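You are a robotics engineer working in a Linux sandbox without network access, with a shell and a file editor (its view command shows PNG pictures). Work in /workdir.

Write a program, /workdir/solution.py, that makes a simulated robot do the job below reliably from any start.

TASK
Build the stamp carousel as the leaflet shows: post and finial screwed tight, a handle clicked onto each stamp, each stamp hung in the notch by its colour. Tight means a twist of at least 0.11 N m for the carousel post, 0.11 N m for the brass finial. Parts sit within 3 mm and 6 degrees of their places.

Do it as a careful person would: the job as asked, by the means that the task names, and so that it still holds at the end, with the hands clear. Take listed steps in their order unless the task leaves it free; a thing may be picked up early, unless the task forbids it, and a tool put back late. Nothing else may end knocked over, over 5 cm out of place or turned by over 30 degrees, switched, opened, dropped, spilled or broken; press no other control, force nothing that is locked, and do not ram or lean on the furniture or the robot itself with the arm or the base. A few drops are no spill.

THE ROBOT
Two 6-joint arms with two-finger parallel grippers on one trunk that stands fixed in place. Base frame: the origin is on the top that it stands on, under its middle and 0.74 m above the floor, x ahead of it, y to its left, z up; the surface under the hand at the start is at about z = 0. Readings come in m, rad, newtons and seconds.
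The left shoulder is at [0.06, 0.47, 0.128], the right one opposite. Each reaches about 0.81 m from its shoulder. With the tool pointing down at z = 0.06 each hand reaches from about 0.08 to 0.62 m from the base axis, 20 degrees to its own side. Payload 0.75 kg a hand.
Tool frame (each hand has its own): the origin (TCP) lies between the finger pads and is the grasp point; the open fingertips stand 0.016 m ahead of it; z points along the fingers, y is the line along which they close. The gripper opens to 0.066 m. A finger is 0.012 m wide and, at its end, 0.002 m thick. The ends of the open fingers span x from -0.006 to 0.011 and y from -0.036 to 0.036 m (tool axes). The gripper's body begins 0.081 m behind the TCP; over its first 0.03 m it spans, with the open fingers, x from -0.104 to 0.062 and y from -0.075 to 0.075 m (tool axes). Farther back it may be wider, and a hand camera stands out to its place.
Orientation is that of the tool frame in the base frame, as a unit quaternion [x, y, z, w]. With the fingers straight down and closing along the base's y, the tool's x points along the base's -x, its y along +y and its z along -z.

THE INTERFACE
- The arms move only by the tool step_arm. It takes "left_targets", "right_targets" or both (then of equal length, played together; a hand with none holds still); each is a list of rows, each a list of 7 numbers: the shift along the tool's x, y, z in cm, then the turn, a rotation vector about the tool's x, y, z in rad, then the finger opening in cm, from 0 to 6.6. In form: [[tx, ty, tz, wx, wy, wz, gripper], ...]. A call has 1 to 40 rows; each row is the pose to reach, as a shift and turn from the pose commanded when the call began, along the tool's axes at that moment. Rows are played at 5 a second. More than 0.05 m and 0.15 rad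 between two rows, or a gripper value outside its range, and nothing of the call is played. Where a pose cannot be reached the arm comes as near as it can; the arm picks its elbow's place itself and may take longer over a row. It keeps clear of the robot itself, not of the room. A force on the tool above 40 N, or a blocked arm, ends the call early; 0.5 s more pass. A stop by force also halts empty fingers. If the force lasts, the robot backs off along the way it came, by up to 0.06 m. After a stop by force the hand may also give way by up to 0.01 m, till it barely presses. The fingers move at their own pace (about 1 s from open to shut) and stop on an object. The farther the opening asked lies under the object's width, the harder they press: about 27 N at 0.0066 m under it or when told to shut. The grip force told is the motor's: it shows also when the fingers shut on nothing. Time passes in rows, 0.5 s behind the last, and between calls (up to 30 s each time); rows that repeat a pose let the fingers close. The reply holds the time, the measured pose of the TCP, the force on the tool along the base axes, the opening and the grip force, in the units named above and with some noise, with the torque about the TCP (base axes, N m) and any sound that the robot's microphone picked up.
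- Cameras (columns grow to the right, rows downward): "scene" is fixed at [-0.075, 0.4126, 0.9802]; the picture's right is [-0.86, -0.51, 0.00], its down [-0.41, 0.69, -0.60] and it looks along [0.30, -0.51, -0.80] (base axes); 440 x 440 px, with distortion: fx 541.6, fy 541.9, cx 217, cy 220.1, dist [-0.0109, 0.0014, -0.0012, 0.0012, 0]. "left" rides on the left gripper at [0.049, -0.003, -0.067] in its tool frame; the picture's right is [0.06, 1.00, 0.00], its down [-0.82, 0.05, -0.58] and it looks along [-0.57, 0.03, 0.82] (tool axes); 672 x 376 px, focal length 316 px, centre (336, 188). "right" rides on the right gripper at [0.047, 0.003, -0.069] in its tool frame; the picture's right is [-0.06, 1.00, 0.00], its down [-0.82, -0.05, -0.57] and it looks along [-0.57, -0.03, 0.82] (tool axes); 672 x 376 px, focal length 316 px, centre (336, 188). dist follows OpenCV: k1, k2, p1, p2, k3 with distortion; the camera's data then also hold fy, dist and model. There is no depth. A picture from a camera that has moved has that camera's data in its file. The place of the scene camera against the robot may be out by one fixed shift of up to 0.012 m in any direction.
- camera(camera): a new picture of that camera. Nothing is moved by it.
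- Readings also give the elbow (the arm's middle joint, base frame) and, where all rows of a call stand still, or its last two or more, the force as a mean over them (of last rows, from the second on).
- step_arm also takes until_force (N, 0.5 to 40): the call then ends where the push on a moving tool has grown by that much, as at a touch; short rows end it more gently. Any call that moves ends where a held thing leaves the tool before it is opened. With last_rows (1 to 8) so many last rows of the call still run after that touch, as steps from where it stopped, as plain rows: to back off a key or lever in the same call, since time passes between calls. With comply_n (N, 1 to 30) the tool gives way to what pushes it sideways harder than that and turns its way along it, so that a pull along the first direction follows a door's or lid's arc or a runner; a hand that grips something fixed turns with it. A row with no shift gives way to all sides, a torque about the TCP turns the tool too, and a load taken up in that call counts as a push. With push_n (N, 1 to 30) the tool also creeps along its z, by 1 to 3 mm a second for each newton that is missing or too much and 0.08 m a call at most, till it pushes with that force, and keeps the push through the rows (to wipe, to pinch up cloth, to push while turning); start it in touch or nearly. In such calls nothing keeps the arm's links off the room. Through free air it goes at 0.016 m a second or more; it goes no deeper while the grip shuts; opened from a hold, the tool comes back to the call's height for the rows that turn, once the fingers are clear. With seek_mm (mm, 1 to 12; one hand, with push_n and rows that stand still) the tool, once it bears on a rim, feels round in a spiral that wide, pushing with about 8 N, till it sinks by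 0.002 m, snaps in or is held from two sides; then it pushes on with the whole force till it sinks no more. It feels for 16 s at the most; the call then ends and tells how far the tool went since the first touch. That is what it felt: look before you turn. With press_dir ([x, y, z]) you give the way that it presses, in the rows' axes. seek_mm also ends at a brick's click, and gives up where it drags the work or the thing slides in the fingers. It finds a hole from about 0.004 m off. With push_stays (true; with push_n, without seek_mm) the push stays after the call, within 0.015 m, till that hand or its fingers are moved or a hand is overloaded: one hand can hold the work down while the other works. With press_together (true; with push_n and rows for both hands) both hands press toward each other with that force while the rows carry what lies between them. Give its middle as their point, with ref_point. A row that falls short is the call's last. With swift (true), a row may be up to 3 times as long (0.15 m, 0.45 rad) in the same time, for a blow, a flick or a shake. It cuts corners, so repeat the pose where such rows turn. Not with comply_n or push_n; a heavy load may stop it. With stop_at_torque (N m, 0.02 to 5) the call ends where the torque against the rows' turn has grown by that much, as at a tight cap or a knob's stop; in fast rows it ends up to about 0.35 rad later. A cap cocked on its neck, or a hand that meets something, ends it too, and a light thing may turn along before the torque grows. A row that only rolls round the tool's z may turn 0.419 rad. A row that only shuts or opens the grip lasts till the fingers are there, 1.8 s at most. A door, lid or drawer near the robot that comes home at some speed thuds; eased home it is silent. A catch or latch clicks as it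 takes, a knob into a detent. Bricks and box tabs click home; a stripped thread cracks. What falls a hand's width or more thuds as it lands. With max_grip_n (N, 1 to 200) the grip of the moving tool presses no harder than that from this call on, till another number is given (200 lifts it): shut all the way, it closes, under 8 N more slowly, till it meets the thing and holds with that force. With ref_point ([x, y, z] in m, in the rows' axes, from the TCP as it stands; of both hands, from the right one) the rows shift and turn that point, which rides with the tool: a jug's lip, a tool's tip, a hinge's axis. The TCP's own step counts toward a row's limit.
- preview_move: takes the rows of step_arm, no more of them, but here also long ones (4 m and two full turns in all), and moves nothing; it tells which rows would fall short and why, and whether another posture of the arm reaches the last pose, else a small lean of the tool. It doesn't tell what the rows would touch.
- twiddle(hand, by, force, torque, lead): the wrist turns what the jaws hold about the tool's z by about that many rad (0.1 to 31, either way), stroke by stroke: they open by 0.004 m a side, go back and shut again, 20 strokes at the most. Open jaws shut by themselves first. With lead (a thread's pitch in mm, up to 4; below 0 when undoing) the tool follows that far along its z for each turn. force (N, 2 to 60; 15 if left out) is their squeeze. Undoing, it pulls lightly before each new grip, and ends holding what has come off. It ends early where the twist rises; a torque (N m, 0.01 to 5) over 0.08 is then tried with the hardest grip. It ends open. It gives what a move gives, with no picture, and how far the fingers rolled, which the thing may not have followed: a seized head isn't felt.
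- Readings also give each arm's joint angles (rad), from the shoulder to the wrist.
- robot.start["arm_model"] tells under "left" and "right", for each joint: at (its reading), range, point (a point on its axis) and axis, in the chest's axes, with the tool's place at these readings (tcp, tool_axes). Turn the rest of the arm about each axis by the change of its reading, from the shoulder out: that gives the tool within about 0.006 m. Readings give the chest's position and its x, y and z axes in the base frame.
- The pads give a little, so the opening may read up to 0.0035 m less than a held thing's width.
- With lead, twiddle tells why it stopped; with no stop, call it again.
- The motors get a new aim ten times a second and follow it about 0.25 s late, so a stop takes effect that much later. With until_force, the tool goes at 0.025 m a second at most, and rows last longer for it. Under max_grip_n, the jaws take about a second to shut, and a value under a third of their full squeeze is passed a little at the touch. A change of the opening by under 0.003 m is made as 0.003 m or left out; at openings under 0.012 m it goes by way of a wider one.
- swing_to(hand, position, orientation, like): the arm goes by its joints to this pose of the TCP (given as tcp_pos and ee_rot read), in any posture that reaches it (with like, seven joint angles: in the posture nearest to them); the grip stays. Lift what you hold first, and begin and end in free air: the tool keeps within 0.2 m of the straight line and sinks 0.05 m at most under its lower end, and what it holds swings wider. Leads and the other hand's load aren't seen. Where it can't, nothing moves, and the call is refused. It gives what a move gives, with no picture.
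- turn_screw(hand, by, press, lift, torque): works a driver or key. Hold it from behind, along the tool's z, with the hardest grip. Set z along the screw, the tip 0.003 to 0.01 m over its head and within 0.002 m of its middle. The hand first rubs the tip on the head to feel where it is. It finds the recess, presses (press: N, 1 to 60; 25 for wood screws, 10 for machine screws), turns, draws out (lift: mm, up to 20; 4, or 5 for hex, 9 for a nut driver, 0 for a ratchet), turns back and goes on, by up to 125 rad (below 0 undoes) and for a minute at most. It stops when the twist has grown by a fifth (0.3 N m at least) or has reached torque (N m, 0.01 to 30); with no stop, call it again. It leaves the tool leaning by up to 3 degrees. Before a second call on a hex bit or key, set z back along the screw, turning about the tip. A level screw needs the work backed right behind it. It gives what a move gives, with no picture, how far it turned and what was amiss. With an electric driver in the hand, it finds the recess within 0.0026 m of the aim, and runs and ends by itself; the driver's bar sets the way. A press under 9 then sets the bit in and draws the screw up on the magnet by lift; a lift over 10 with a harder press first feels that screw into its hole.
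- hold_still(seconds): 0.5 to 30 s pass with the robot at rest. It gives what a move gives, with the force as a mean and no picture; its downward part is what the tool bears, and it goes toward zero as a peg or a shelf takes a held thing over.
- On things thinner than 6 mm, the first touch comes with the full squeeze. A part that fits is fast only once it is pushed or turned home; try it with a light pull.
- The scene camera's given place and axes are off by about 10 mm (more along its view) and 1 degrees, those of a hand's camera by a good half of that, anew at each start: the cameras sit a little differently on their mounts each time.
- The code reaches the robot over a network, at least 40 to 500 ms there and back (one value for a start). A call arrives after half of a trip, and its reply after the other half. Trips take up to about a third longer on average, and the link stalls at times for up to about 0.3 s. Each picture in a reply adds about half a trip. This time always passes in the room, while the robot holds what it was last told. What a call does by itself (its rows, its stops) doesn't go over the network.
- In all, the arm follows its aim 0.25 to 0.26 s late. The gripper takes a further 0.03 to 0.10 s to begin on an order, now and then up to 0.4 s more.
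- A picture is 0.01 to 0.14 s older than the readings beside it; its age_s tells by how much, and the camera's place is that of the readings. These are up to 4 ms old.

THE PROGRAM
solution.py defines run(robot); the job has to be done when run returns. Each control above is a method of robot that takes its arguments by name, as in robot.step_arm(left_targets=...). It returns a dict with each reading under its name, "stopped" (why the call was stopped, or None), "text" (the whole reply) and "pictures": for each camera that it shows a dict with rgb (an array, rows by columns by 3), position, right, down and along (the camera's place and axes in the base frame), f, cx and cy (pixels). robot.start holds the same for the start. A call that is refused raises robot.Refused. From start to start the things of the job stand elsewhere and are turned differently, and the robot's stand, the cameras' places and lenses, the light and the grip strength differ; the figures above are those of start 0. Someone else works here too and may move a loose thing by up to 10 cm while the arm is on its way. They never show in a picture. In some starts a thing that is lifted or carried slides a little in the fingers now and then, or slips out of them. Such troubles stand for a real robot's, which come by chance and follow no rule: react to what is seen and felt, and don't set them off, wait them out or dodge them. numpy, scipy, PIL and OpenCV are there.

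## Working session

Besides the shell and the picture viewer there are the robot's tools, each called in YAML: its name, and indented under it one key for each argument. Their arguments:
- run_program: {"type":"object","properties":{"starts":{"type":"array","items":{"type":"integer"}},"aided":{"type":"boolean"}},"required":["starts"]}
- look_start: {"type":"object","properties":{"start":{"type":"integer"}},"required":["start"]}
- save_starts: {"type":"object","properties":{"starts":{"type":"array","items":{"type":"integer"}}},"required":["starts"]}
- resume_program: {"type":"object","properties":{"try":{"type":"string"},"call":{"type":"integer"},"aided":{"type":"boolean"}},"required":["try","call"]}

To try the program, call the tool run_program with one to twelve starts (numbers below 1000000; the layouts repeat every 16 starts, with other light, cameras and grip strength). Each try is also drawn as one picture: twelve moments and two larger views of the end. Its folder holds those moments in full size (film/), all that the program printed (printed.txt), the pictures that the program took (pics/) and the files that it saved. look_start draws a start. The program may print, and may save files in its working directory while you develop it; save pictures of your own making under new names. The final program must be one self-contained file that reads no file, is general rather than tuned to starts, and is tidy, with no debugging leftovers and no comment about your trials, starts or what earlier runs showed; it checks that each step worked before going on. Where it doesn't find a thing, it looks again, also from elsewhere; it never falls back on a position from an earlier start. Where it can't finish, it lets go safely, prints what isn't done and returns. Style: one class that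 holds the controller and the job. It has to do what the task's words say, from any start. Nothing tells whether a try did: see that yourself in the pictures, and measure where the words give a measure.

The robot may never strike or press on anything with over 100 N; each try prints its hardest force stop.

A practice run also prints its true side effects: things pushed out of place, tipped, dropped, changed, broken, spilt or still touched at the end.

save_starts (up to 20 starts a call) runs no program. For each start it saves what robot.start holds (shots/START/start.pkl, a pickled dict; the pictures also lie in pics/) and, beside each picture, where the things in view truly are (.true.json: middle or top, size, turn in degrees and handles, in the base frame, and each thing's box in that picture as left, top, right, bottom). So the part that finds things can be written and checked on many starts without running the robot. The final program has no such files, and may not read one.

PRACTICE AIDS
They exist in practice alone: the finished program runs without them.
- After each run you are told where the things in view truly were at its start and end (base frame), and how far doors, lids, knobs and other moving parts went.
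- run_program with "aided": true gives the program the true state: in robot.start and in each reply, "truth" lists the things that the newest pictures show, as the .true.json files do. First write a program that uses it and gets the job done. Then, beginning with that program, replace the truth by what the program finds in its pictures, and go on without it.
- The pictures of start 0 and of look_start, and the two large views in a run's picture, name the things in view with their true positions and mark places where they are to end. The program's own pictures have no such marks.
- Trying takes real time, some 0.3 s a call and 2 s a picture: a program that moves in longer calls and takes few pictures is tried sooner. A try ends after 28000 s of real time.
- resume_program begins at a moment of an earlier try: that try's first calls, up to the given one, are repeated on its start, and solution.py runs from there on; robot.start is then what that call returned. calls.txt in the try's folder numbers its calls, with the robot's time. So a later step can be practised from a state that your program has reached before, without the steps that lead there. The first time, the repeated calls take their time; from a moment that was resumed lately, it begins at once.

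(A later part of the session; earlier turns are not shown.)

run_program:
  starts: [0,1,2,4]
  aided: true

```text
start 0: the program ran to its end; ended at 1517 s after 1156 calls; force stops 0; side effects: none; picture: runs/026_start0/film.png
truly, at the start (base frame, m): carousel foot middle [0.264, -0.175, 0.019], turned 45.0 degrees; carousel wheel middle [0.423, -0.415, 0.012], turned 5.0 degrees; red stamp block middle [0.218, -0.015, 0.015], turned 58.0 degrees; yellow stamp block middle [0.277, 0.067, 0.015], turned -104.0 degrees; green stamp block middle [0.165, -0.31, 0.015], turned 108.0 degrees; blue stamp block middle [0.198, 0.078, 0.015], turned -26.0 degrees; purple stamp block middle [0.199, 0.152, 0.015], turned -133.0 degrees; pink stamp block middle [0.455, 0.105, 0.015], turned -94.0 degrees; carousel post middle [0.259, -0.339, 0.053], turned 105.0 degrees; brass finial middle [0.289, -0.423, 0.014], turned -102.0 degrees; stamp handle middle [0.418, 0.02, 0.022], turned 13.0 degrees; stamp handle middle [0.356, 0.0, 0.012], turned 159.0 degrees; stamp handle middle [0.415, -0.115, 0.012], turned -99.0 degrees; stamp handle middle [0.544, 0.075, 0.011], turned 159.0 degrees; stamp handle middle [0.465, -0.011, 0.038], turned 90.0 degrees; stamp handle middle [0.48, -0.158, 0.011], turned -60.0 degrees
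truly, at the end (base frame, m): carousel foot middle [0.264, -0.177, 0.019], turned 34.0 degrees; carousel wheel middle [0.264, -0.177, 0.108], turned -9.0 degrees; red stamp block middle [0.374, -0.371, 0.015], turned -165.0 degrees; yellow stamp block middle [0.426, -0.229, 0.015], turned -147.0 degrees; green stamp block middle [0.266, -0.009, 0.018], turned 41.0 degrees; blue stamp block middle [0.198, 0.078, 0.015], turned -26.0 degrees; purple stamp block middle [0.167, -0.218, 0.015], turned 23.0 degrees; pink stamp block middle [0.382, -0.303, 0.015], turned -30.0 degrees; carousel post middle [0.264, -0.177, 0.079], turned 108.0 degrees; brass finial middle [0.264, -0.177, 0.134], turned 144.0 degrees; stamp handle middle [0.382, -0.303, 0.047], turned 69.0 degrees; stamp handle middle [0.167, -0.218, 0.047], turned 89.0 degrees; stamp handle middle [0.415, -0.116, 0.011], turned -100.0 degrees; stamp handle middle [0.544, 0.075, 0.011], turned 159.0 degrees; stamp handle middle [0.374, -0.371, 0.047], turned -119.0 degrees; stamp handle middle [0.26, 0.023, 0.014], turned -176.0 degrees
      #1119 t1478 lower R 71.2 -> 1.2
      #1120 t1478 measure_hold  -> handle[ 387.9 -304.7   20.9] in hand [ 3.4 -0.1  8.3] w23.2
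      #1121 t1479 press R 0 -> [ 389.3 -301.1   72.4] F[-0.2, -0.1, 3.4]
    #1123 t1481 release R 40.0 -> handle[ 387.9 -304.7   20.9]
    #1123 t1481 put handle[ 387.9 -304.7   19.7] [ 387.9 -304.7   19.7] -> 
  #1123 t1481 click handle[ 387.9 -304.7   19.7]
    #1125 t1482 spot  handle[ 387.6 -304.8   19.7] -> handle[ 387.5 -305.1   20.3]s0.98/1.0
    #1129 t1487 settle R [ 389.3 -301.9   95.7]  -> [-0.1  0.8  0.1]
    #1131 t1489 lower R 90.7 -> 1.3
    #1132 t1490 press R 6 10 10 -> [ 389.2 -301.2   91.9] F[-0.4, 0.9, 7.3]
    #1133 t1492 press R 11 15 15 -> [ 388.6 -301.4   91.8] F[3.7, 1.2, 14.1]
      #1134 TEXT heard: snap
    #1134 t1493 press R 16 20 20 -> [ 388.6 -301.4   91.2] F[2.9, 1.7, 15.0]
    #1135 t1494 press R 10000.0 0 -> [ 388.6 -301.4   91.5] F[3.4, 1.2, 2.2]
  #1136 t1495 hang handle[ 387.6 -304.8   19.7]
    #1136 t1495 pick R handle[ 387.6 -304.8   19.7] lean0 skew0.0 price0.0 c0.0 open40
      #1138 t1496 spot  handle[ 387.6 -304.9   19.8] -> handle[ 387.8 -305.1   19.7]s0.97/1.0
      #1139 t1498 settle R [ 389.1 -302.5  103.8]  1.5 2 -> [ 0.1 -0.2 -0.3]
      #1140 t1499 settle R [ 389.1 -302.5   72.5]  1.5 2 12.0 -> [ 0.3 -1.1  0.8]
      #1141 t1500 forget handle[ 387.6 -304.9   19.8]
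      #1143 t1502 measure_hold  -> handle[ 387.2 -305.8   45.2] in hand [ 2.5 -0.   9.1] w23.2
    #1145 t1504 measure_hold  -> handle[ 253.9 -277.9   74.8] in hand [ 2.5 -0.   9. ] w23.2
      #1145 t1504 forget wheel[ 268.7 -178.6   95.9]
      #1145 t1504 put handle[ 135.9 -178.2   12. ]a[ 66.1 -71.2  23.8] [ 135.9 -178.2   12.1] [ 660.9 -711.5  238.5] -> 
Trying again: the wheel is not where it was
#1145 t1504 recover 
  #1146 t1506 set_down R True
    #1148 t1507 measure_hold  -> handle[ 385. -306.   41.] in hand [ 2.5 -0.   9.1] w23.2
    #1149 t1509 settle R [ 386.4 -302.8   74.9]  1.5 2 12.0 -> [-0.3 -0.3  1.2]
    #1151 t1511 lower R 69.9 -> 1.8
      #1152 t1512 press R 0 -> [ 387.3 -301.3   72.1] F[-1.7, -2.0, 1.8]
    #1154 t1514 release R 40.0 -> handle[ 386.  -303.4   19.5]
    #1154 t1514 put handle[ 386.  -303.4   19.7] [ 386.  -303.4   19.7] [    0.     0.  1000.] -> 
    #1155 t1514 spot  handle[ 385.5 -303.9   19.7] -> handle[ 385.5 -303.9   19.8]s0.98/1.0
Not done: the red stamp, the yellow stamp, the green stamp, the blue stamp, the purple stamp, the pink stamp
clock 1516.4 cpu 105 calls 1156

start 1: the program ran to its end; ended at 680 s after 527 calls; force stops 1, the hardest at 40 N; side effects: none; picture: runs/026_start1/film.png
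truly, at the start (base frame, m): carousel foot middle [0.341, -0.211, 0.019], turned -11.0 degrees; carousel wheel middle [0.391, -0.445, 0.012], turned -170.0 degrees; red stamp block middle [0.184, -0.231, 0.015], turned -75.0 degrees; yellow stamp block middle [0.228, 0.069, 0.015], turned 19.0 degrees; green stamp block middle [0.315, 0.077, 0.015], turned 34.0 degrees; blue stamp block middle [0.602, 0.069, 0.015], turned 142.0 degrees; purple stamp block middle [0.203, -0.052, 0.015], turned 68.0 degrees; pink stamp block middle [0.265, -0.103, 0.015], turned 86.0 degrees; carousel post middle [0.254, -0.358, 0.053], turned 59.0 degrees; brass finial middle [0.201, -0.319, 0.014], turned -26.0 degrees; stamp handle middle [0.351, 0.085, 0.012], turned -28.0 degrees; stamp handle middle [0.366, -0.025, 0.012], turned -18.0 degrees; stamp handle middle [0.421, -0.105, 0.011], turned -82.0 degrees; stamp handle middle [0.48, 0.06, 0.038], turned 90.0 degrees; stamp handle middle [0.48, 0.005, 0.038], turned 90.0 degrees; stamp handle middle [0.516, -0.076, 0.011], turned -28.0 degrees
truly, at the end (base frame, m): carousel foot middle [0.341, -0.21, 0.019], turned -12.0 degrees; carousel wheel middle [0.341, -0.21, 0.108], turned -135.0 degrees; red stamp block middle [0.27, -0.139, 0.015], turned -12.0 degrees; yellow stamp block middle [0.228, 0.069, 0.015], turned 19.0 degrees; green stamp block middle [0.2, -0.383, 0.015], turned -166.0 degrees; blue stamp block middle [0.263, -0.037, 0.015], turned 81.0 degrees; purple stamp block middle [0.203, -0.052, 0.015], turned 68.0 degrees; pink stamp block middle [0.265, -0.103, 0.015], turned 86.0 degrees; carousel post middle [0.341, -0.21, 0.079], turned 74.0 degrees; brass finial middle [0.341, -0.21, 0.134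], turned 176.0 degrees; stamp handle middle [0.111, -0.217, 0.028], turned -102.0 degrees; stamp handle middle [0.135, -0.12, 0.012], turned 97.0 degrees; stamp handle middle [0.421, -0.105, 0.011], turned -82.0 degrees; stamp handle middle [0.197, -0.088, 0.012], turned 47.0 degrees; stamp handle middle [0.27, -0.139, 0.047], turned -144.0 degrees; stamp handle middle [0.225, -0.145, 0.012], turned 130.0 degrees
      #490 t643 spot  handle[ 111.4 -214.3    0. ] -> handle[ 111.2 -214.6   -0.1]s0.99/0.7
      #492 t645 settle R [ 111.7 -211.6   84. ]  1.5 2 -> [ 11.4   1.8  79.2]
      #494 t647 settle R [ 111.7 -211.6   52.7]  1.5 2 12.0 -> [ 11.2   0.5  78. ]
Trying again: the fingers do not get down round the handle
#494 t647 recover 
#496 t650 add_stamp purple[204.5 -50.5  -0.4]
  #496 t650 make_stamp purple[204.5 -50.5  -0.4]
    #496 t650 pick R handle[ 111.4 -214.3    0. ] lean0 skew0.0 price0.0 c0.0 open40
      #498 t650 spot  handle[ 111.4 -214.3    0. ] -> handle[ 111.4 -214.4   -0. ]s0.98/0.8
      #500 t652 settle R [ 111.7 -211.3   84. ]  1.5 2 -> [  9.    1.3  59.6]
      #502 t654 settle R [ 111.7 -211.3   52.7]  1.5 2 12.0 -> [  9.    1.   66.6]
Trying again: the fingers do not get down round the handle
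#502 t654 add_stamp pink[ 266.1 -100.7   -0. ]
  #502 t654 make_stamp pink[ 266.1 -100.7   -0. ]
    #502 t654 pick R handle[ 111.4 -214.3    0. ] lean0 skew0.0 price0.0 c0.0 open40
      #504 t655 spot  handle[ 111.4 -214.3    0. ] -> handle[ 111.7 -214.4   -0. ]s0.96/1.0
      #506 t657 settle R [ 111.7 -211.2   84. ]  1.5 2 -> [  8.9   0.6  34.7]
      #508 t659 settle R [ 111.7 -211.2   52.7]  1.5 2 12.0 -> [  8.6   1.5  55.1]
Trying again: the fingers do not get down round the handle
#508 t659 recover 
#510 t661 add_stamp pink[ 266.1 -100.7   -0. ]
  #510 t661 make_stamp pink[ 266.1 -100.7   -0. ]
    #510 t661 pick R handle[ 111.4 -214.3    0. ] lean0 skew0.0 price0.0 c0.0 open40
      #512 t662 spot  handle[ 111.4 -214.3    0. ] -> handle[ 111.6 -215.2   -0.1]s1.00/1.0
      #514 t665 settle R [ 111.7 -211.9   84. ]  1.5 2 -> [  7.7   2.4  38.9]
      #516 t667 settle R [ 111.7 -211.9   52.7]  1.5 2 12.0 -> [  7.    1.8  39.7]
Trying again: the fingers do not get down round the handle
#516 t667 recover 
#518 t669 add_stamp pink[ 266.1 -100.7   -0. ]
  #518 t669 make_stamp pink[ 266.1 -100.7   -0. ]
    #518 t669 pick R handle[ 111.4 -214.3    0. ] lean0 skew0.0 price0.0 c0.0 open40
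      #520 t671 spot  handle[ 111.4 -214.4    0. ] -> handle[ 111.6 -215.    -0.1]s0.96/1.0
      #522 t673 settle R [ 111.9 -211.7   84. ]  1.5 2 -> [  6.4   3.4  46.6]
      #524 t675 settle R [ 111.9 -211.7   52.7]  1.5 2 12.0 -> [  6.3   2.2  46.7]
Trying again: the fingers do not get down round the handle
#524 t675 recover 
Not done: the red stamp, the yellow stamp, the green stamp, the blue stamp, the purple stamp, the pink stamp
clock 679.7 cpu 50 calls 527

start 2: the program ran to its end; ended at 1194 s after 972 calls; force stops 0; side effects: none; picture: runs/026_start2/film.png
truly, at the start (base frame, m): carousel foot middle [0.424, -0.227, 0.019], turned -18.0 degrees; carousel wheel middle [0.386, -0.415, 0.012], turned 172.0 degrees; red stamp block middle [0.536, 0.141, 0.015], turned 84.0 degrees; yellow stamp block middle [0.254, -0.129, 0.015], turned -54.0 degrees; green stamp block middle [0.192, -0.112, 0.015], turned -99.0 degrees; blue stamp block middle [0.203, -0.023, 0.015], turned -138.0 degrees; purple stamp block middle [0.185, 0.083, 0.015], turned -139.0 degrees; pink stamp block middle [0.351, 0.196, 0.015], turned 58.0 degrees; carousel post middle [0.149, -0.212, 0.053], turned 75.0 degrees; stamp handle middle [0.346, 0.126, 0.019], turned 39.0 degrees; stamp handle middle [0.305, 0.053, 0.012], turned 173.0 degrees; stamp handle middle [0.335, -0.055, 0.011], turned -95.0 degrees; stamp handle middle [0.418, 0.105, 0.038], turned 97.0 degrees; stamp handle middle [0.424, 0.05, 0.038], turned 97.0 degrees; stamp handle middle [0.448, -0.091, 0.011], turned -63.0 degrees; peg board middle [0.394, 0.047, 0.009], turned -83.0 degrees
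truly, at the end (base frame, m): carousel foot middle [0.421, -0.225, 0.019], turned -27.0 degrees; carousel wheel middle [0.421, -0.225, 0.108], turned -83.0 degrees; red stamp block middle [0.251, -0.211, 0.015], turned 28.0 degrees; yellow stamp block middle [0.222, -0.127, 0.018], turned 60.0 degrees; green stamp block middle [0.173, -0.104, 0.015], turned -100.0 degrees; blue stamp block middle [0.177, -0.063, 0.015], turned -125.0 degrees; purple stamp block middle [0.253, -0.287, 0.015], turned -118.0 degrees; pink stamp block middle [0.252, -0.066, 0.015], turned 30.0 degrees; carousel post middle [0.421, -0.225, 0.079], turned 20.0 degrees; stamp handle middle [0.252, -0.139, 0.014], turned 42.0 degrees; stamp handle middle [0.319, 0.0, 0.012], turned -123.0 degrees; stamp handle middle [0.253, -0.287, 0.047], turned 159.0 degrees; stamp handle middle [0.161, -0.151, 0.012], turned -130.0 degrees; stamp handle middle [0.251, -0.211, 0.047], turned 31.0 degrees; stamp handle middle [0.448, -0.091, 0.011], turned -63.0 degrees; iron chase middle [0.332, 0.455, 0.009], turned -90.0 degrees
-> 6.4
      #939 t1154 measure_hold  -> handle[252.4 -67.2  26.1] in hand [-0.2  0.3  5.8] w18.1
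Trying again: the handle does not go onto the pink
#940 t1156 recover 
  #941 t1156 set_down R True
    #943 t1160 measure_hold  -> handle[ 172.6 -244.2   19.9] in hand [-0.2  0.3  5.8] w18.1
    #945 t1162 settle R [ 175.4 -244.4   52. ]  1.5 2 12.0 -> [-1.1 -0.2 -1. ]
    #946 t1163 lower R 47.0 -> 0.5
      #947 t1164 press R 0 -> [ 175.2 -244.7   47.5] F[-0.7, 0.1, 4.3]
    #949 t1166 release R 40.0 -> handle[ 174.3 -245.1   -1.5]
    #949 t1166 put handle[ 174.3 -245.1    0. ] [ 174.3 -245.1    0. ] [    0.     0.  1000.] -> 
      #950 t1166 forget handle[ 174.3 -245.1    0. ]
      #950 t1166 put handle[ 172.6 -246.4   19.7] [ 172.5 -246.3   19.8] [   2.5   -2.8 1000. ] -> 
    #950 t1166 spot  handle[ 172.6 -246.4   19.7] -> handle[ 172.6 -246.2   20. ]s0.93/1.0
#950 t1166 add_stamp pink[251.8 -68.7  -0. ]
  #950 t1166 make_stamp pink[251.8 -68.7  -0. ]
    #950 t1166 pick R handle[ 172.6 -246.4   19.7] lean0 skew0.0 price0.0 c0.0 open40
      #952 t1168 spot  handle[ 172.5 -246.7   19.7] -> handle[ 172.4 -246.4   19.6]s0.96/1.0
      #953 t1169 settle R [ 170.2 -248.6  103.7]  1.5 2 -> [-0.3  0.8  1.2]
      #954 t1170 settle R [ 170.2 -248.6   72.4]  1.5 2 12.0 -> [-0.3  0.3 -0.2]
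      #955 t1171 forget handle[ 172.5 -246.7   19.7]
    #956 t1173 insert pink[251.8 -68.7  -0. ]
      #958 t1175 measure_hold  -> handle[251.6 -66.8  48.6]a[  5.8   3.6  99.8] in hand [ 3.3  0.1  8.6] w23.2
      #958 t1175 spot  pink[251.8 -68.7  -0. ] -> pink[251.4 -67.8   0.1]s0.53/0.7
      #960 t1176 measure_hold  -> handle[253.2 -65.2  47.6] in hand [ 2.7  0.1  9.3] w23.2
        #960 t1176 forget pink[251.8 -68.7  -0. ]
Trying again: the pink is not where it was
#960 t1176 recover 
  #961 t1178 set_down R True
    #963 t1181 measure_hold  -> handle[ 250.5 -291.7   18.4] in hand [ 2.6  0.   9. ] w23.2
    #965 t1183 settle R [ 246.5 -289.6   54.9]  1.5 2 12.0 -> [ 1.5  0.4  0.9]
    #967 t1185 lower R 49.9 -> 0.8
      #968 t1186 press R 0 -> [ 249.1 -288.6   50.7] F[1.3, 1.5, 6.0]
    #970 t1189 release R 40.0 -> handle[ 252.9 -288.9   -1.2]
    #970 t1189 put handle[ 252.9 -288.9    0. ] [ 252.9 -288.9    0. ] [    0.     0.  1000.] -> 
    #971 t1189 spot  handle[ 252.9 -288.9    0. ] -> handle[ 250.5 -289.1   -0.1]s0.50/1.0
Not done: the red stamp, the yellow stamp, the green stamp, the blue stamp, the purple stamp, the pink stamp
clock 1194.0 cpu 84 calls 972

start 4: the program ran to its end; ended at 1767 s after 1125 calls; force stops 0; side effects: none; picture: runs/026_start4/film.png
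truly, at the start (base frame, m): carousel foot middle [0.24, -0.161, 0.019], turned -129.0 degrees; carousel wheel middle [0.374, -0.399, 0.012], turned 97.0 degrees; red stamp block middle [0.178, 0.119, 0.015], turned -166.0 degrees; yellow stamp block middle [0.558, 0.162, 0.015], turned 166.0 degrees; green stamp block middle [0.279, 0.038, 0.015], turned -120.0 degrees; blue stamp block middle [0.436, -0.231, 0.015], turned 88.0 degrees; purple stamp block middle [0.195, -0.029, 0.015], turned 157.0 degrees; pink stamp block middle [0.27, 0.173, 0.015], turned -80.0 degrees; carousel post middle [0.245, -0.302, 0.053], turned 85.0 degrees; brass finial middle [0.184, -0.363, 0.014], turned 149.0 degrees; stamp handle middle [0.342, 0.13, 0.011], turned 109.0 degrees; stamp handle middle [0.391, 0.061, 0.038], turned 82.0 degrees; stamp handle middle [0.315, -0.028, 0.011], turned 60.0 degrees; stamp handle middle [0.447, 0.104, 0.021], turned 127.0 degrees; stamp handle middle [0.46, 0.044, 0.022], turned 19.0 degrees; stamp handle middle [0.474, -0.108, 0.011], turned -42.0 degrees
truly, at the end (base frame, m): carousel foot middle [0.242, -0.159, 0.019], turned -132.0 degrees; carousel wheel middle [0.242, -0.159, 0.108], turned -151.0 degrees; red stamp block middle [0.015, -0.103, 0.018], turned -3.0 degrees; yellow stamp block middle [0.303, -0.32, 0.015], turned -72.0 degrees; green stamp block middle [0.285, 0.05, 0.015], turned -122.0 degrees; blue stamp block middle [0.405, -0.219, 0.015], turned -174.0 degrees; purple stamp block middle [0.191, -0.004, 0.015], turned 132.0 degrees; pink stamp block middle [0.27, 0.173, 0.015], turned -80.0 degrees; carousel post middle [0.242, -0.159, 0.079], turned 113.0 degrees; brass finial middle [0.242, -0.159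, 0.134], turned 25.0 degrees; stamp handle middle [0.405, -0.219, 0.047], turned 171.0 degrees; stamp handle middle [0.035, -0.078, 0.014], turned 118.0 degrees; stamp handle middle [0.315, -0.028, 0.011], turned 60.0 degrees; stamp handle middle [0.321, -0.43, 0.012], turned 16.0 degrees; stamp handle middle [0.193, -0.42, 0.012], turned 11.0 degrees; stamp handle middle [0.378, -0.303, 0.028], turned 51.0 degrees
e[  63.7 -577.8   21.5]a[ 80.3  59.6   2.3],handle[351.7 -35.3  10.3]a[-95.6  29.1   4.8]]
      #1097 t1710 pick R handle[351.7 -35.3  10.3]a[-95.6  29.1   4.8] lean120 skew0 price0.0 c0.6 open40
          #1099 t1715 forget handle[351.7 -35.3  10.3]a[-95.6  29.1   4.8]
          #1099 t1715 put handle[ 323.4 -519.9   11.2]a[ 16.4  98.6   2.9] [ 323.4 -519.9   10.9] [ 164.1  986.    29.1] -> 
          #1099 t1715 put handle[ 340.  -454.3   20.9]a[ 12.8  99.1   3.7] [ 340.  -454.3   20.2] [ 128.2  991.1   36.5] -> 
        #1099 t1715 spot  handle[ 340.  -454.3   20.9]a[ 12.8  99.1   3.7] -> handle[ 339.9 -454.3   20.4]a[ 13.9  98.9   4.6]s0.54/1.0
Trying again: the handle has been moved
#1099 t1715 add_stamp pink[280.7 173.9  -0.1]
  #1099 t1715 make_stamp pink[280.7 173.9  -0.1]
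    #1099 t1715 relocate [pink[280.7 173.9  -0.1]]
      #1099 t1715 pick R pink[280.7 173.9  -0.1] lean40 skew0 price0.0 c0.9 open50
        #1102 t1728 spot  pink[280.6 173.6  -0.1] -> pink[280.  173.4  -0.7]s1.00/1.0
        #1104 t1731 settle R [ 273.8  168.1   55.1]  1.5 2 -> [ 19.  -24.7  28.3]
        #1106 t1734 settle R [ 273.8  168.1   15.8]  1.5 2 12.0 -> [ 17.6 -17.5  48.8]
Trying again: the fingers do not get down round the pink
#1106 t1734 recover 
#1108 t1737 add_stamp pink[280.6 173.6  -0.1]
  #1108 t1737 make_stamp pink[280.6 173.6  -0.1]
    #1108 t1737 relocate [pink[280.6 173.6  -0.1]]
      #1108 t1737 pick R pink[280.6 173.6  -0.1] lean40 skew0 price0.0 c0.7 open50
        #1110 t1739 spot  pink[280.5 173.6  -0.1] -> pink[280.  174.   -0.6]s0.96/1.0
        #1112 t1742 settle R [ 273.8  168.8   55.1]  1.5 2 -> [ 12.5 -12.7  24.3]
        #1114 t1745 settle R [ 273.8  168.8   15.9]  1.5 2 12.0 -> [11.3 -7.7 39.5]
Trying again: the fingers do not get down round the pink
#1114 t1745 recover 
#1116 t1749 add_stamp pink[280.5 173.6  -0.1]
  #1116 t1749 make_stamp pink[280.5 173.6  -0.1]
    #1116 t1749 relocate [pink[280.5 173.6  -0.1]]
      #1116 t1749 pick R pink[280.5 173.6  -0.1] lean40 skew0 price0.0 c0.7 open50
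        #1118 t1751 spot  pink[280.5 173.6  -0.1] -> pink[280.4 173.7  -0.4]s0.98/1.0
        #1120 t1754 settle R [ 274.3  168.5   55.1]  1.5 2 -> [ 8.7 -7.8 19.3]
        #1122 t1757 settle R [ 274.3  168.5   15.9]  1.5 2 12.0 -> [ 8.  -7.1 27.1]
Trying again: the fingers do not get down round the pink
#1122 t1757 recover 
Not done: the yellow stamp, the green stamp, the blue stamp, the purple stamp, the pink stamp
clock 1766.8 cpu 82 calls 1125
```

```bash
cd /workdir; ls; wc -l src/*.py; cat mk.py; cat trace.txt; ls runs | tail -20
```

```text
__pycache__
an1.py
an2.py
an3.pkl
an3.py
an4.py
an5.py
an6.py
an7.pkl
an7.py
an8.py
an9.py
build.py
ctl.py
d1.py
d2.py
d3.pkl
d3.py
d4.pkl
d4.py
d5.py
d6.py
d7.py
d8.py
dbg.py
dev.py
ed.py
exp.py
g1.py
kin.py
mk.py
mont.py
p1.py
pics
pp.sh
runs
shots
sol.py
solution.py
src
src_old
start0
t1.py
t2.py
t3.py
t4.py
t5.py
t6.py
t7.py
t8.py
t9.py
tr.py
trace.txt
v
vis.py
   81 src/a_head.py
  102 src/b_arm.py
  135 src/c_parts.py
  217 src/d_vision.py
   67 src/e_world.py
   49 src/f_class.py
  210 src/g_see.py
  102 src/h_room.py
  113 src/i_plan.py
  128 src/j_move.py
  305 src/k_hand.py
  190 src/l_job.py
 1699 total
"""mk.py [script [state]] -> solution.py with the trace; mk.py final -> clean"""
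import sys,build
s=open('/workdir/sol.py').read()
if sys.argv[1:]!=['final']:
    s+=open('/workdir/trace.txt').read()+f'SCRIPT={(sys.argv[1:] or ["c.run()"])[0]!r}\nRESUME={(sys.argv[2:] or [""])[0]!r}\n'
open('/workdir/solution.py','w').write(s); compile(s,'solution.py','exec')


# ======== development trace (not part of the final program)
import pickle as _pk, time as _tm, traceback as _tb
np.set_printoptions(precision=1, suppress=True, linewidth=250, sign=' ')
class _Rec:
    def __init__(s, robot):
        s.r = robot; s.start = robot.start; s.Refused = robot.Refused; s.f = open('log.pkl', 'wb'); s.n = 0; s.truth = []; s.dump('start', {}, robot.start)
    def dump(s, n, k, r):
        r = dict(r); pics = {}
        for key, p in (r.get('pictures') or {}).items():
            p = dict(p); p['png'] = cv2.imencode('.png', p.pop('rgb')[:, :, ::-1])[1].tobytes(); pics[key] = p
        r['pictures'] = pics; _pk.dump((n, k, r), s.f); s.f.flush()
    def __getattr__(s, name):
        def call(**kw):
            s.n += 1; r = getattr(s.r, name)(**kw); s.dump(name, kw, r); s.truth = r.get('truth') or s.truth
            if name != 'camera':
                t = r['text'].split('chest axes')[-1].split('\n')[1:]; t = [l for l in t if not l.startswith('truth') and not l.startswith('stops so far')]
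                if t: print(f'      #{s.n} TEXT', ' / '.join(t)[:330])
            return r
        return call
_depth = [0]
def _t(x):
    if isinstance(x, np.ndarray): return str(x * 1e3) if x.shape == (3,) else ''
    if isinstance(x, (float, np.floating)): return f'{x * 1e3:.1f}'
    if isinstance(x, list): return '[' + ','.join(_t(y) for y in x) + ']'
    if hasattr(x, 'image'): return ''
    if hasattr(x, 'shoulder'): return x.name[0].upper()
    if hasattr(x, 'hold'): return f'{x.arm.name[0].upper()} {_t(x.place)} lean{np.degrees(x.hold.lean):.0f} skew{x.hold.skew} price{x.hold.price:.1f} c{x.cost:.1f} open{x.opening * 1e3:.0f}'
    if hasattr(x, 'kind'): return f'{x.kind}{x.o * 1e3}' + (f'a{x.a * 100}' if x.a[2] < .9995 else '') + (f's{x.score:.2f}/{x.shown:.1f}' if hasattr(x, 'score') else '')
    return '' if x is None else str(x)
def _wrap(name, before, after=None):
    f = getattr(Carousel, name)
    def g(self, *a, **k):
        head = lambda: f"{'  ' * _depth[0]}#{self.robot.n} t{self.reply['clock']:.0f} {name} " + ' '.join(_t(x) for x in a)
        if before:
            print(head(), flush=True)
        _depth[0] += 1
        try: r = f(self, *a, **k)
        finally: _depth[0] -= 1
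        if after: print(head(), '->', after(self, a, r), flush=True)
        return r
    setattr(Carousel, name, g)
def _ckpt(name):
    f = getattr(Carousel, name)
    def g(self, *a):
        _pk.dump({k: v for k, v in vars(self).items() if k != 'robot'}, open(f'state{self.robot.n:04d}.pkl', 'wb')); return f(self, *a)
    setattr(Carousel, name, g)
_res = lambda c, a, r: _t(r)
for _n in 'survey clear_foot screw_on put_wheel_on make_stamp hang add_stamp recover click screw insert relocate set_down pick look_at_wheel forget'.split(): _wrap(_n, True)
for _n in 'spot lower settle release'.split(): _wrap(_n, False, _res)
_wrap('measure_hold', False, lambda c, a, r: f'{_t(r)} in hand {(a[0].arm.held.o + a[0].arm.held.a * PARTS[r.kind].grasp[0]) * 1e3} w{a[0].arm.width * 1e3:.1f}')
_wrap('put', False, lambda c, a, r: '')
_wrap('read_dots', False, lambda c, a, r: f'{r} {np.degrees(c.wheel_yaw):.1f}')
_wrap('roll', False, lambda c, a, r: f"q5 {a[0].q[5]:.2f} tq {c.reply['right_torque'][2]} {true_chain(a[0], a[0].q).p * 1e3} F{c.reply['right_contact_force']} w{a[0].width * 1e3:.1f}")
_wrap('press', False, lambda c, a, r: f"{true_chain(a[0], a[0].q).p * 1e3} F{c.reply[a[0].name + '_contact_force']}")
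for _n in 'clear_foot screw_on put_wheel_on look_at_wheel make_stamp hang click'.split(): _ckpt(_n)
def run(robot):
    c = Carousel(_Rec(robot)); t0 = _tm.process_time()
    try:
        if RESUME:
            vars(c).update(_pk.load(open(RESUME, 'rb'))); c.read(robot.start); c.survey = lambda: None
        exec(SCRIPT)
    except Exception: _tb.print_exc()
    print('clock', c.reply['clock'], 'cpu', round(_tm.process_time() - t0), 'calls', c.robot.n)
022_start0
022_start16
023_start0
024_start0
024_start1
024_start10
024_start11
024_start2
024_start3
024_start4
024_start5
024_start6
024_start7
024_start8
024_start9
025_start0
026_start0
026_start1
026_start2
026_start4
```

```bash
cd /workdir; cat src/a_head.py src/b_arm.py src/c_parts.py
```

```text
"""Builds the stamp carousel: post, wheel and finial onto the foot, then a handle onto each stamp and the stamp into its notch.

All parts are turned bodies, so one outline fit finds them in the pictures of the hand cameras. The same fits calibrate the
arms and the cameras' mounts as the job goes on. Lengths are in metres and angles in radians unless a table says otherwise.
"""
from functools import lru_cache, partial
from types import SimpleNamespace as Record

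import cv2
import numpy as np
from scipy.spatial.transform import Rotation

cv2.setNumThreads(1)
UP, FLAT = np.array([0., 0., 1.]), np.array([1., 1., 0.])


def mm(values, columns=None):
    values = np.array(values, float) / 1000
    return values.reshape(-1, columns) if columns else values


def norm(v):
    return np.linalg.norm(v, axis=-1)


def unit(v):
    v = np.asarray(v, float)
    return v / (norm(v)[..., None] + 1e-12)


def cross(a, b):
    return a[..., [1, 2, 0]] * b[..., [2, 0, 1]] - a[..., [2, 0, 1]] * b[..., [1, 2, 0]]


def wrap(angle):
    return (angle + np.pi) % (2 * np.pi) - np.pi


def level(angle):
    """The level unit vector with this heading."""
    return np.array([np.cos(angle), np.sin(angle), 0.])


def heading(v):
    return np.arctan2(v[1], v[0])


def across(axis):
    """Two unit vectors at right angles to the axis and to each other; the first is level."""
    first = unit(cross(UP, axis)) if abs(axis[2]) < .95 else unit(cross(np.array([0., 1., 0.]), axis))
    return np.array([first, cross(axis, first)])


def rotation(vector):
    return cv2.Rodrigues(np.asarray(vector, float))[0]


def rotvec(matrix):
    return Rotation.from_matrix(matrix).as_rotvec()


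def turning(first, second):
    """The least rotation that takes the first direction to the second."""
    normal = cross(first, second)
    return rotation(unit(normal if norm(normal) > 1e-6 else across(first)[0]) * np.arctan2(norm(normal), first @ second))


def rot_y(angle):
    c, s = np.cos(angle), np.sin(angle)
    return np.array([[c, 0, s], [0, 1, 0], [-s, 0, c]])


def rot_z(angle):
    c, s = np.cos(angle), np.sin(angle)
    return np.array([[c, -s, 0], [s, c, 0], [0, 0, 1]])


def facing(yaw, lean=0.):
    """The tool pointing down, with its camera looking toward yaw and its fingers leaning that way."""
    return rot_z(yaw) @ rot_y(np.pi - lean)


# ---------------------------------------------------------------------------------------------------------------- the arms

JOINTS = [0, 1, 3, 4, 5, 6]
UPPER_ARM, FOREARM, HAND = np.array([.06, 0, .30]), .30, .20
REACH = norm(UPPER_ARM) + FOREARM
SAG = np.radians([0, -.226, -.145, -1.28, -.615, 0])    # how far each joint trails its aim, per N m of the arm's weight
GIVE = np.radians([.16, .14, .16, .65, .38, .55])       # the same per N m of a load on the tool
OPEN = .066
# Where the cameras look from at first: x, y, z of the tool, then heading and lean in degrees. The last pose is a resting place.
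SURVEY = {
    'left': [(.35, .25, .22, -20, -10), (.36, .07, .20, 30, -10), (.33, .08, .21, -15, 15), (.37, .14, .22, -70, -10),
             (.27, .09, .22, -120, -10), (.20, .24, .22, -100, -10), (.29, .28, .22, -150, -10)],
    'right': [(.36, -.25, .22, -80, -10), (.22, -.40, .22, -20, -10), (.31, -.36, .21, 10, 15), (.24, -.13, .22, -20, -10),
              (.33, -.14, .21, 10, 15), (.33, -.14, .22, 60, -10), (.27, -.10, .22, 120, -10), (.25, -.12, .22, -160, -10),
              (.29, -.37, .22, 150, -10)]}
REST = {'left': (.30, .40, .24, -20, 0), 'right': (.30, -.42, .24, 10, 0)}


def forward(arm, q):
    """The tool's pose at these joint angles, with a point and the axis of each joint."""
    base = rot_z(q[0])
    elbow = arm.shoulder + base @ rot_y(q[1]) @ UPPER_ARM
    fore = base @ rot_y(q[1] + q[2])
    wrist = elbow + fore[:, 2] * FOREARM
    rolled = fore @ rot_z(q[3])
    tool = rolled @ rot_y(q[4]) @ rot_z(q[5])
    return Record(p=wrist + tool[:, 2] * HAND, R=tool, points=np.array([arm.shoulder, arm.shoulder, elbow, wrist, wrist, wrist]),
                  axes=np.array([UP, base[:, 1], base[:, 1], fore[:, 2], rolled[:, 1], tool[:, 2]]))


def inverse(arm, p, R):
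    """The joint angles for tool poses, elbow up and wrist bent downward; not a number where there are none."""
    x, y, z = (p - R[..., 2] * HAND - arm.shoulder).T
    radial, upper = np.hypot(x, y), REACH - FOREARM
    span = np.hypot(radial, z)
    span = np.where((span > .1) & (span < REACH - .004), span, np.nan)
    slope, swing = np.arctan2(radial, z), np.arctan2(y, x)
    shoulder = slope - np.arccos((span ** 2 + upper ** 2 - FOREARM ** 2) / (2 * span * upper)) - np.arctan2(UPPER_ARM[0], UPPER_ARM[2])
    fore = slope + np.arccos((span ** 2 + FOREARM ** 2 - upper ** 2) / (2 * span * FOREARM))
    c, s, cf, sf = np.cos(swing), np.sin(swing), np.cos(fore), np.sin(fore)
    M = (np.array([[cf * c, -s, sf * c], [cf * s, c, sf * s], [-sf, 0 * c, cf]]).T @ R).T
    wrist = np.arctan2(M[2, 1], M[2, 0]), np.arccos(np.clip(M[2, 2], -1, 1)), np.arctan2(M[1, 2], -M[0, 2])
    q = np.array([swing, shoulder, fore - shoulder, *wrist]).T
    return np.where(((q > arm.limits[:, 0]) & (q < arm.limits[:, 1])).all(-1, keepdims=True), q, np.nan)


def weight(chain):
    """The torque of the arm's own weight on each joint."""
    P = chain.points
    masses = np.array([.8, .7, .6])
    centres = np.array([(P[1] + P[2]) / 2, (P[2] + P[3]) / 2, P[3] + chain.R[:, 2] * .09])
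    torque = np.zeros(6)
    for joint, link in ((1, 0), (2, 1), (3, 2), (4, 2)):
        moment = masses[link:] @ (centres[link:] - P[joint])
        torque[joint] = 9.81 * (moment[0] * chain.axes[joint, 1] - moment[1] * chain.axes[joint, 0])
    return torque


def slack(arm, q):
    """How far each joint trails its aim: the part due to weight, and the part due to friction (either way)."""
    load = weight(forward(arm, q))
    return load * SAG, np.radians([.13, .143 + .126 * abs(load[1]), .38, .115, .17, .1])


def bend(arm, load):
    """True joint angles minus their readings under this load, as calibrated."""
    return arm.cal[:6] + load * arm.cal[[12, 12, 13, 14, 14, 14]]


def true_chain(arm, q):
    return forward(arm, q + bend(arm, weight(forward(arm, q))))


def solve(arm, p, R):
    """The joint readings at which the tool truly has this pose, or None."""
    q = inverse(arm, p, R)
    return None if np.isnan(q[0]) else q - bend(arm, weight(forward(arm, q)))


def subdivide(arm, path, shift, turn):
    """The path after its first posture, with postures put in so that the tool's steps stay within these bounds."""
    steps = []
    for first, last in zip(path, path[1:]):
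        chains = [forward(arm, q) for q in np.linspace(first, last, 9 if abs(last - first).max() > .15 else 2)]
        need = max(max(norm(a.p - b.p) / shift, norm(rotvec(a.R.T @ b.R)) / turn) for a, b in zip(chains, chains[1:]))
        steps += list(np.linspace(first, last, int(need * (len(chains) - 1)) + 2)[1:])
    return steps


def station(arm, pose):
    return solve(arm, np.array(pose[:3]), facing(*np.radians(pose[3:])))


def tool_pose(reply, hand):
    return np.array(reply[hand + '_tcp_pos']), Rotation.from_quat(reply[hand + '_ee_rot']).as_matrix()


def camera_pose(picture):
    axes = np.array([picture['right'], picture['down'], picture['along']]).T
    return np.array(picture['position']), Rotation.from_matrix(axes).as_matrix()


# --------------------------------------------------------------------------------------------------------------- the parts

# Hue in degrees, chroma and brightness of each material, as: none below, full from, full up to, none above.
PAINT = {'red': ((-10, -3, 13, 19), (.12, .3, 9, 9), (40, 80, 999, 999)),
         'yellow': ((46, 52, 64, 74), (.16, .4, 9, 9), (70, 140, 999, 999)),
         'green': ((85, 105, 145, 160), (.25, .4, 9, 9), (25, 50, 999, 999)),
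         'blue': ((190, 203, 232, 245), (.12, .3, 9, 9), (30, 60, 999, 999)),
         'purple': ((-105, -92, -55, -42), (.1, .28, 9, 9), (30, 60, 999, 999)),
         'pink': ((-62, -45, 12, 26), (.0, .06, .75, .95), (30, 60, 999, 999)),
         'brass': ((32, 39, 57, 66), (.45, .8, 9, 9), (20, 40, 999, 999)),
         'beech': ((29, 36, 58, 66), (.14, .26, .95, 1.2), (60, 110, 999, 999)),
         'walnut': ((10, 17, 29, 35), (.18, .36, 1.2, 1.5), (12, 25, 180, 230)),
         'black': ((-120, -100, 70, 95), (-1, 0, .32, .45), (-1, 0, 115, 210))}
COLOURS = ('red', 'yellow', 'green', 'blue', 'purple', 'pink')    # the leaflet's order, anticlockwise round the wheel
BOARD_TOP, BLOCK_TOP = .010, .0197
# Heights above the table at which a part meets the pin that it goes onto, comes to rest on it, and ends when it is home.
FITS = {'post': mm([38, 31.2, 26]), 'wheel': mm([132, 96, 96]), 'finial': mm([132, 126.5, 120]), 'handle': mm([29, 20.7, 19.7])}
PITCH = {'post': .00125, 'finial': .001}
DOTS = mm([34.3, 8])                       # the radius of the ring of colour dots on the wheel, and of each dot
NOTCH = mm([59, 0, 66.8])                  # where the handle of a hung stamp stands, from the foot's middle


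def part(paint, profile, solids, core, rests, grasp, width):
    """Lengths in mm, angles in degrees.
    profile: radius and height of its outline; solids: radius, bottom and top of the cylinders that stand for it;
    core: radius and height of its thickest piece; rests: height of the core and tilt in the ways that it may come to rest;
    grasp: the height at which it is taken from above, from the side, and where on the pads (x, and back from the tips);
    width: least and most opening when held."""
    solids = mm(solids, 3)
    ring = np.array([level(a) for a in np.arange(6) * np.pi / 3])
    cuts = [(r, z) for r, low, high in solids if r > .004 for z in np.linspace(low, high, int((high - low) / .016) + 3)[1:-1]]
    rims = [r * level(a) + UP * z for r, low, high in solids for z in (low, high) for a in np.linspace(0, 6.28, 4 + int(r / .004))[1:]]
    return Record(paint=paint, profile=mm(profile, 2), solids=solids, core=mm(core), grasp=mm(grasp), width=mm(width),
                  rests=[(z / 1000, np.radians(tilt)) for z, tilt in rests], rims=np.array(rims),
                  inside=np.concatenate([ring * r * .7 + UP * z for r, z in cuts]),
                  outside=np.concatenate([ring * (r * 1.15 + .005) + UP * z for r, z in cuts]))


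PARTS = {
    'foot': part('black', [0, 0, 60, 0, 60, 6, 58, 7.5, 15.5, 15, 12, 26, 4, 26, 4, 37, 3, 38, 0, 38],
                 [60, 0, 8, 38, 8, 13, 14, 13, 26, 4, 26, 38], (45, 9), [(9, 0)], (22, 22, 3, 5), (20, 30)),
    'post': part('brass', [0, 0, 12, 0, 12, 14, 9, 14, 9, 66, 13, 66, 13, 70, 5, 70, 5, 93, 4, 94, 3, 94, 3, 105, 2, 106, 0, 106],
                 [12, 0, 14, 9, 14, 66, 13, 66, 70, 4.5, 70, 106], (11, 50), [(50, 0), (12.5, 89)], (51, 42, 1, 6), (16, 25)),
    'wheel': part('beech', [0, 0, 75.3, 0, 75.3, 8, 15, 8, 15, 24, 0, 24],
                  [75, 0, 8, 15, 8, 24], (55, 6), [(6, 0)], (17, 17, 2.5, 6), (25, 31)),
    'finial': part('brass', [0, 0, 12.4, 0, 12.4, 11.5, 10.8, 18, 6.7, 23, 1.5, 27, 0, 27],
                   [12.4, 0, 18, 7, 18, 27], (12.4, 11), [(11, 0), (12.4, 90)], (9, 8, 1.5, 5.5), (20, 26)),
    'handle': part('walnut', [0, 0, 10, 0, 10, 11, 4.5, 16, 4.5, 35.2, 11.8, 35.2, 12.5, 39.6, 12.5, 46.8, 10.1, 52, 4.3, 56, 0, 56],
                   [10, 0, 13, 4.5, 13, 35, 12.5, 35, 54], (12.5, 44),
                   [(44, 0), (54, 0), (63.7, 0), (12.5, 86), (22.5, 86), (12.5, 100), (22.5, 72)], (43.2, 43.2, 3, 6.5), (17, 27)),
    **{colour: part(colour, [0, 0, 16.7, 0, 16.7, 2, 18, 2, 18, 19, 17, 19.7, 0, 19.7], [18, 0, 19.7, 3.5, 19.7, 29], (18, 12),
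                    [(12, 0), (22, 0), (18, 90)], (11.5, 11, 3, 7), (31, 37)) for colour in COLOURS}}


def ramp(x, knots):
    return np.clip(np.minimum((x - knots[0]) / (knots[1] - knots[0]), (knots[3] - x) / (knots[3] - knots[2] + 1e-6)), 0, 1)


def tint(rgb):
    """The colour apart from its brightness, as a complex number."""
    logs = np.log(rgb.astype(np.float32) + 6)
    return logs[..., 0] - (logs[..., 1] + logs[..., 2]) / 2 + .866j * (logs[..., 1] - logs[..., 2])


def shades(rgb):
    """Hue in degrees, chroma and brightness."""
    colour = tint(rgb)
    return np.angle(colour, deg=True), abs(colour), np.maximum(np.maximum(rgb[..., 0], rgb[..., 1]), rgb[..., 2]).astype(np.float32)


def likeness(paint, rgb):
    """How well these pixels fit a material, from 0 to 1."""
    hues, chromas, values = PAINT[paint]
    hue, chroma, value = shades(rgb)
    middle = (hues[1] + hues[2]) / 2
    by_hue = ramp((hue - middle + 180) % 360 - 180 + middle, hues)
    if paint == 'black':
        by_hue = np.maximum(by_hue, np.clip(2 - chroma / .06, 0, 1))
    return by_hue * ramp(chroma, chromas) * ramp(value, values)


def bare(arm, rgb):
    """Whether these pixels show the mat, by its tint in this arm's camera."""
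    change = (tint(rgb) - arm.mat) * np.exp(-2.1j)
    return (change.real > -.065) & (abs(change) < .2)


def solids_of(things):
    """Rows of base point, axis, radius and length."""
    rows = [(*(thing.o + thing.a * low), *thing.a, r, high - low) for thing in things for r, low, high in PARTS[thing.kind].solids]
    return np.array(rows).reshape(-1, 8)


def core_of(thing):
    return thing.o + thing.a * PARTS[thing.kind].core[1]


def top_of(thing):
    return thing.o[2] + (PARTS[thing.kind].rims @ turning(UP, thing.a)[2]).max()


def upright(thing):
    return thing.a[2] > .97


def solid_distance(points, solids):
    """The distance of each point from the nearest of these cylinders."""
    if not len(solids):
        return np.full(len(points), 1.)
    base, axis, radius, length = solids[:, :3], solids[:, 3:6], solids[:, 6], solids[:, 7]
    along = points @ axis.T - (base * axis).sum(1)
    squared = (points ** 2).sum(1)[:, None] - 2 * points @ base.T + (base ** 2).sum(1)
    out, over = np.sqrt(np.maximum(squared - along ** 2, 0)) - radius, abs(along - length / 2) - length / 2
    return np.where((out > 0) & (over > 0), np.hypot(out, over), np.maximum(out, over)).min(1)


def box_distance(points, box):
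    excess = abs((points - box.centre) @ box.axes) - box.half
    return norm(np.maximum(excess, 0)) + np.minimum(excess.max(1), 0)


def hidden(points, eye, solids, margin=.001):
    """Whether one of these cylinders stands between each point and the eye."""
    base, axis, radius, length = solids[:, :3], solids[:, 3:6], solids[:, 6] + margin, solids[:, 7]
    sight = eye - points
    along, rate = points @ axis.T - (base * axis).sum(1), sight @ axis.T + 1e-12
    a = (sight ** 2).sum(1)[:, None] - rate ** 2 + 1e-12
    b = (points * sight).sum(1)[:, None] - sight @ base.T - along * rate
    c = (points ** 2).sum(1)[:, None] - 2 * points @ base.T + (base ** 2).sum(1) - along ** 2 - radius ** 2
    root = np.sqrt(np.maximum(b * b - a * c, 0))
    bottom, top = -along / rate, (length - along) / rate
    enter = np.maximum(np.maximum((-b - root) / a, np.minimum(bottom, top)), .02)
    return (enter < np.minimum(np.minimum((-b + root) / a, np.maximum(bottom, top)), 1)).any(1)
```

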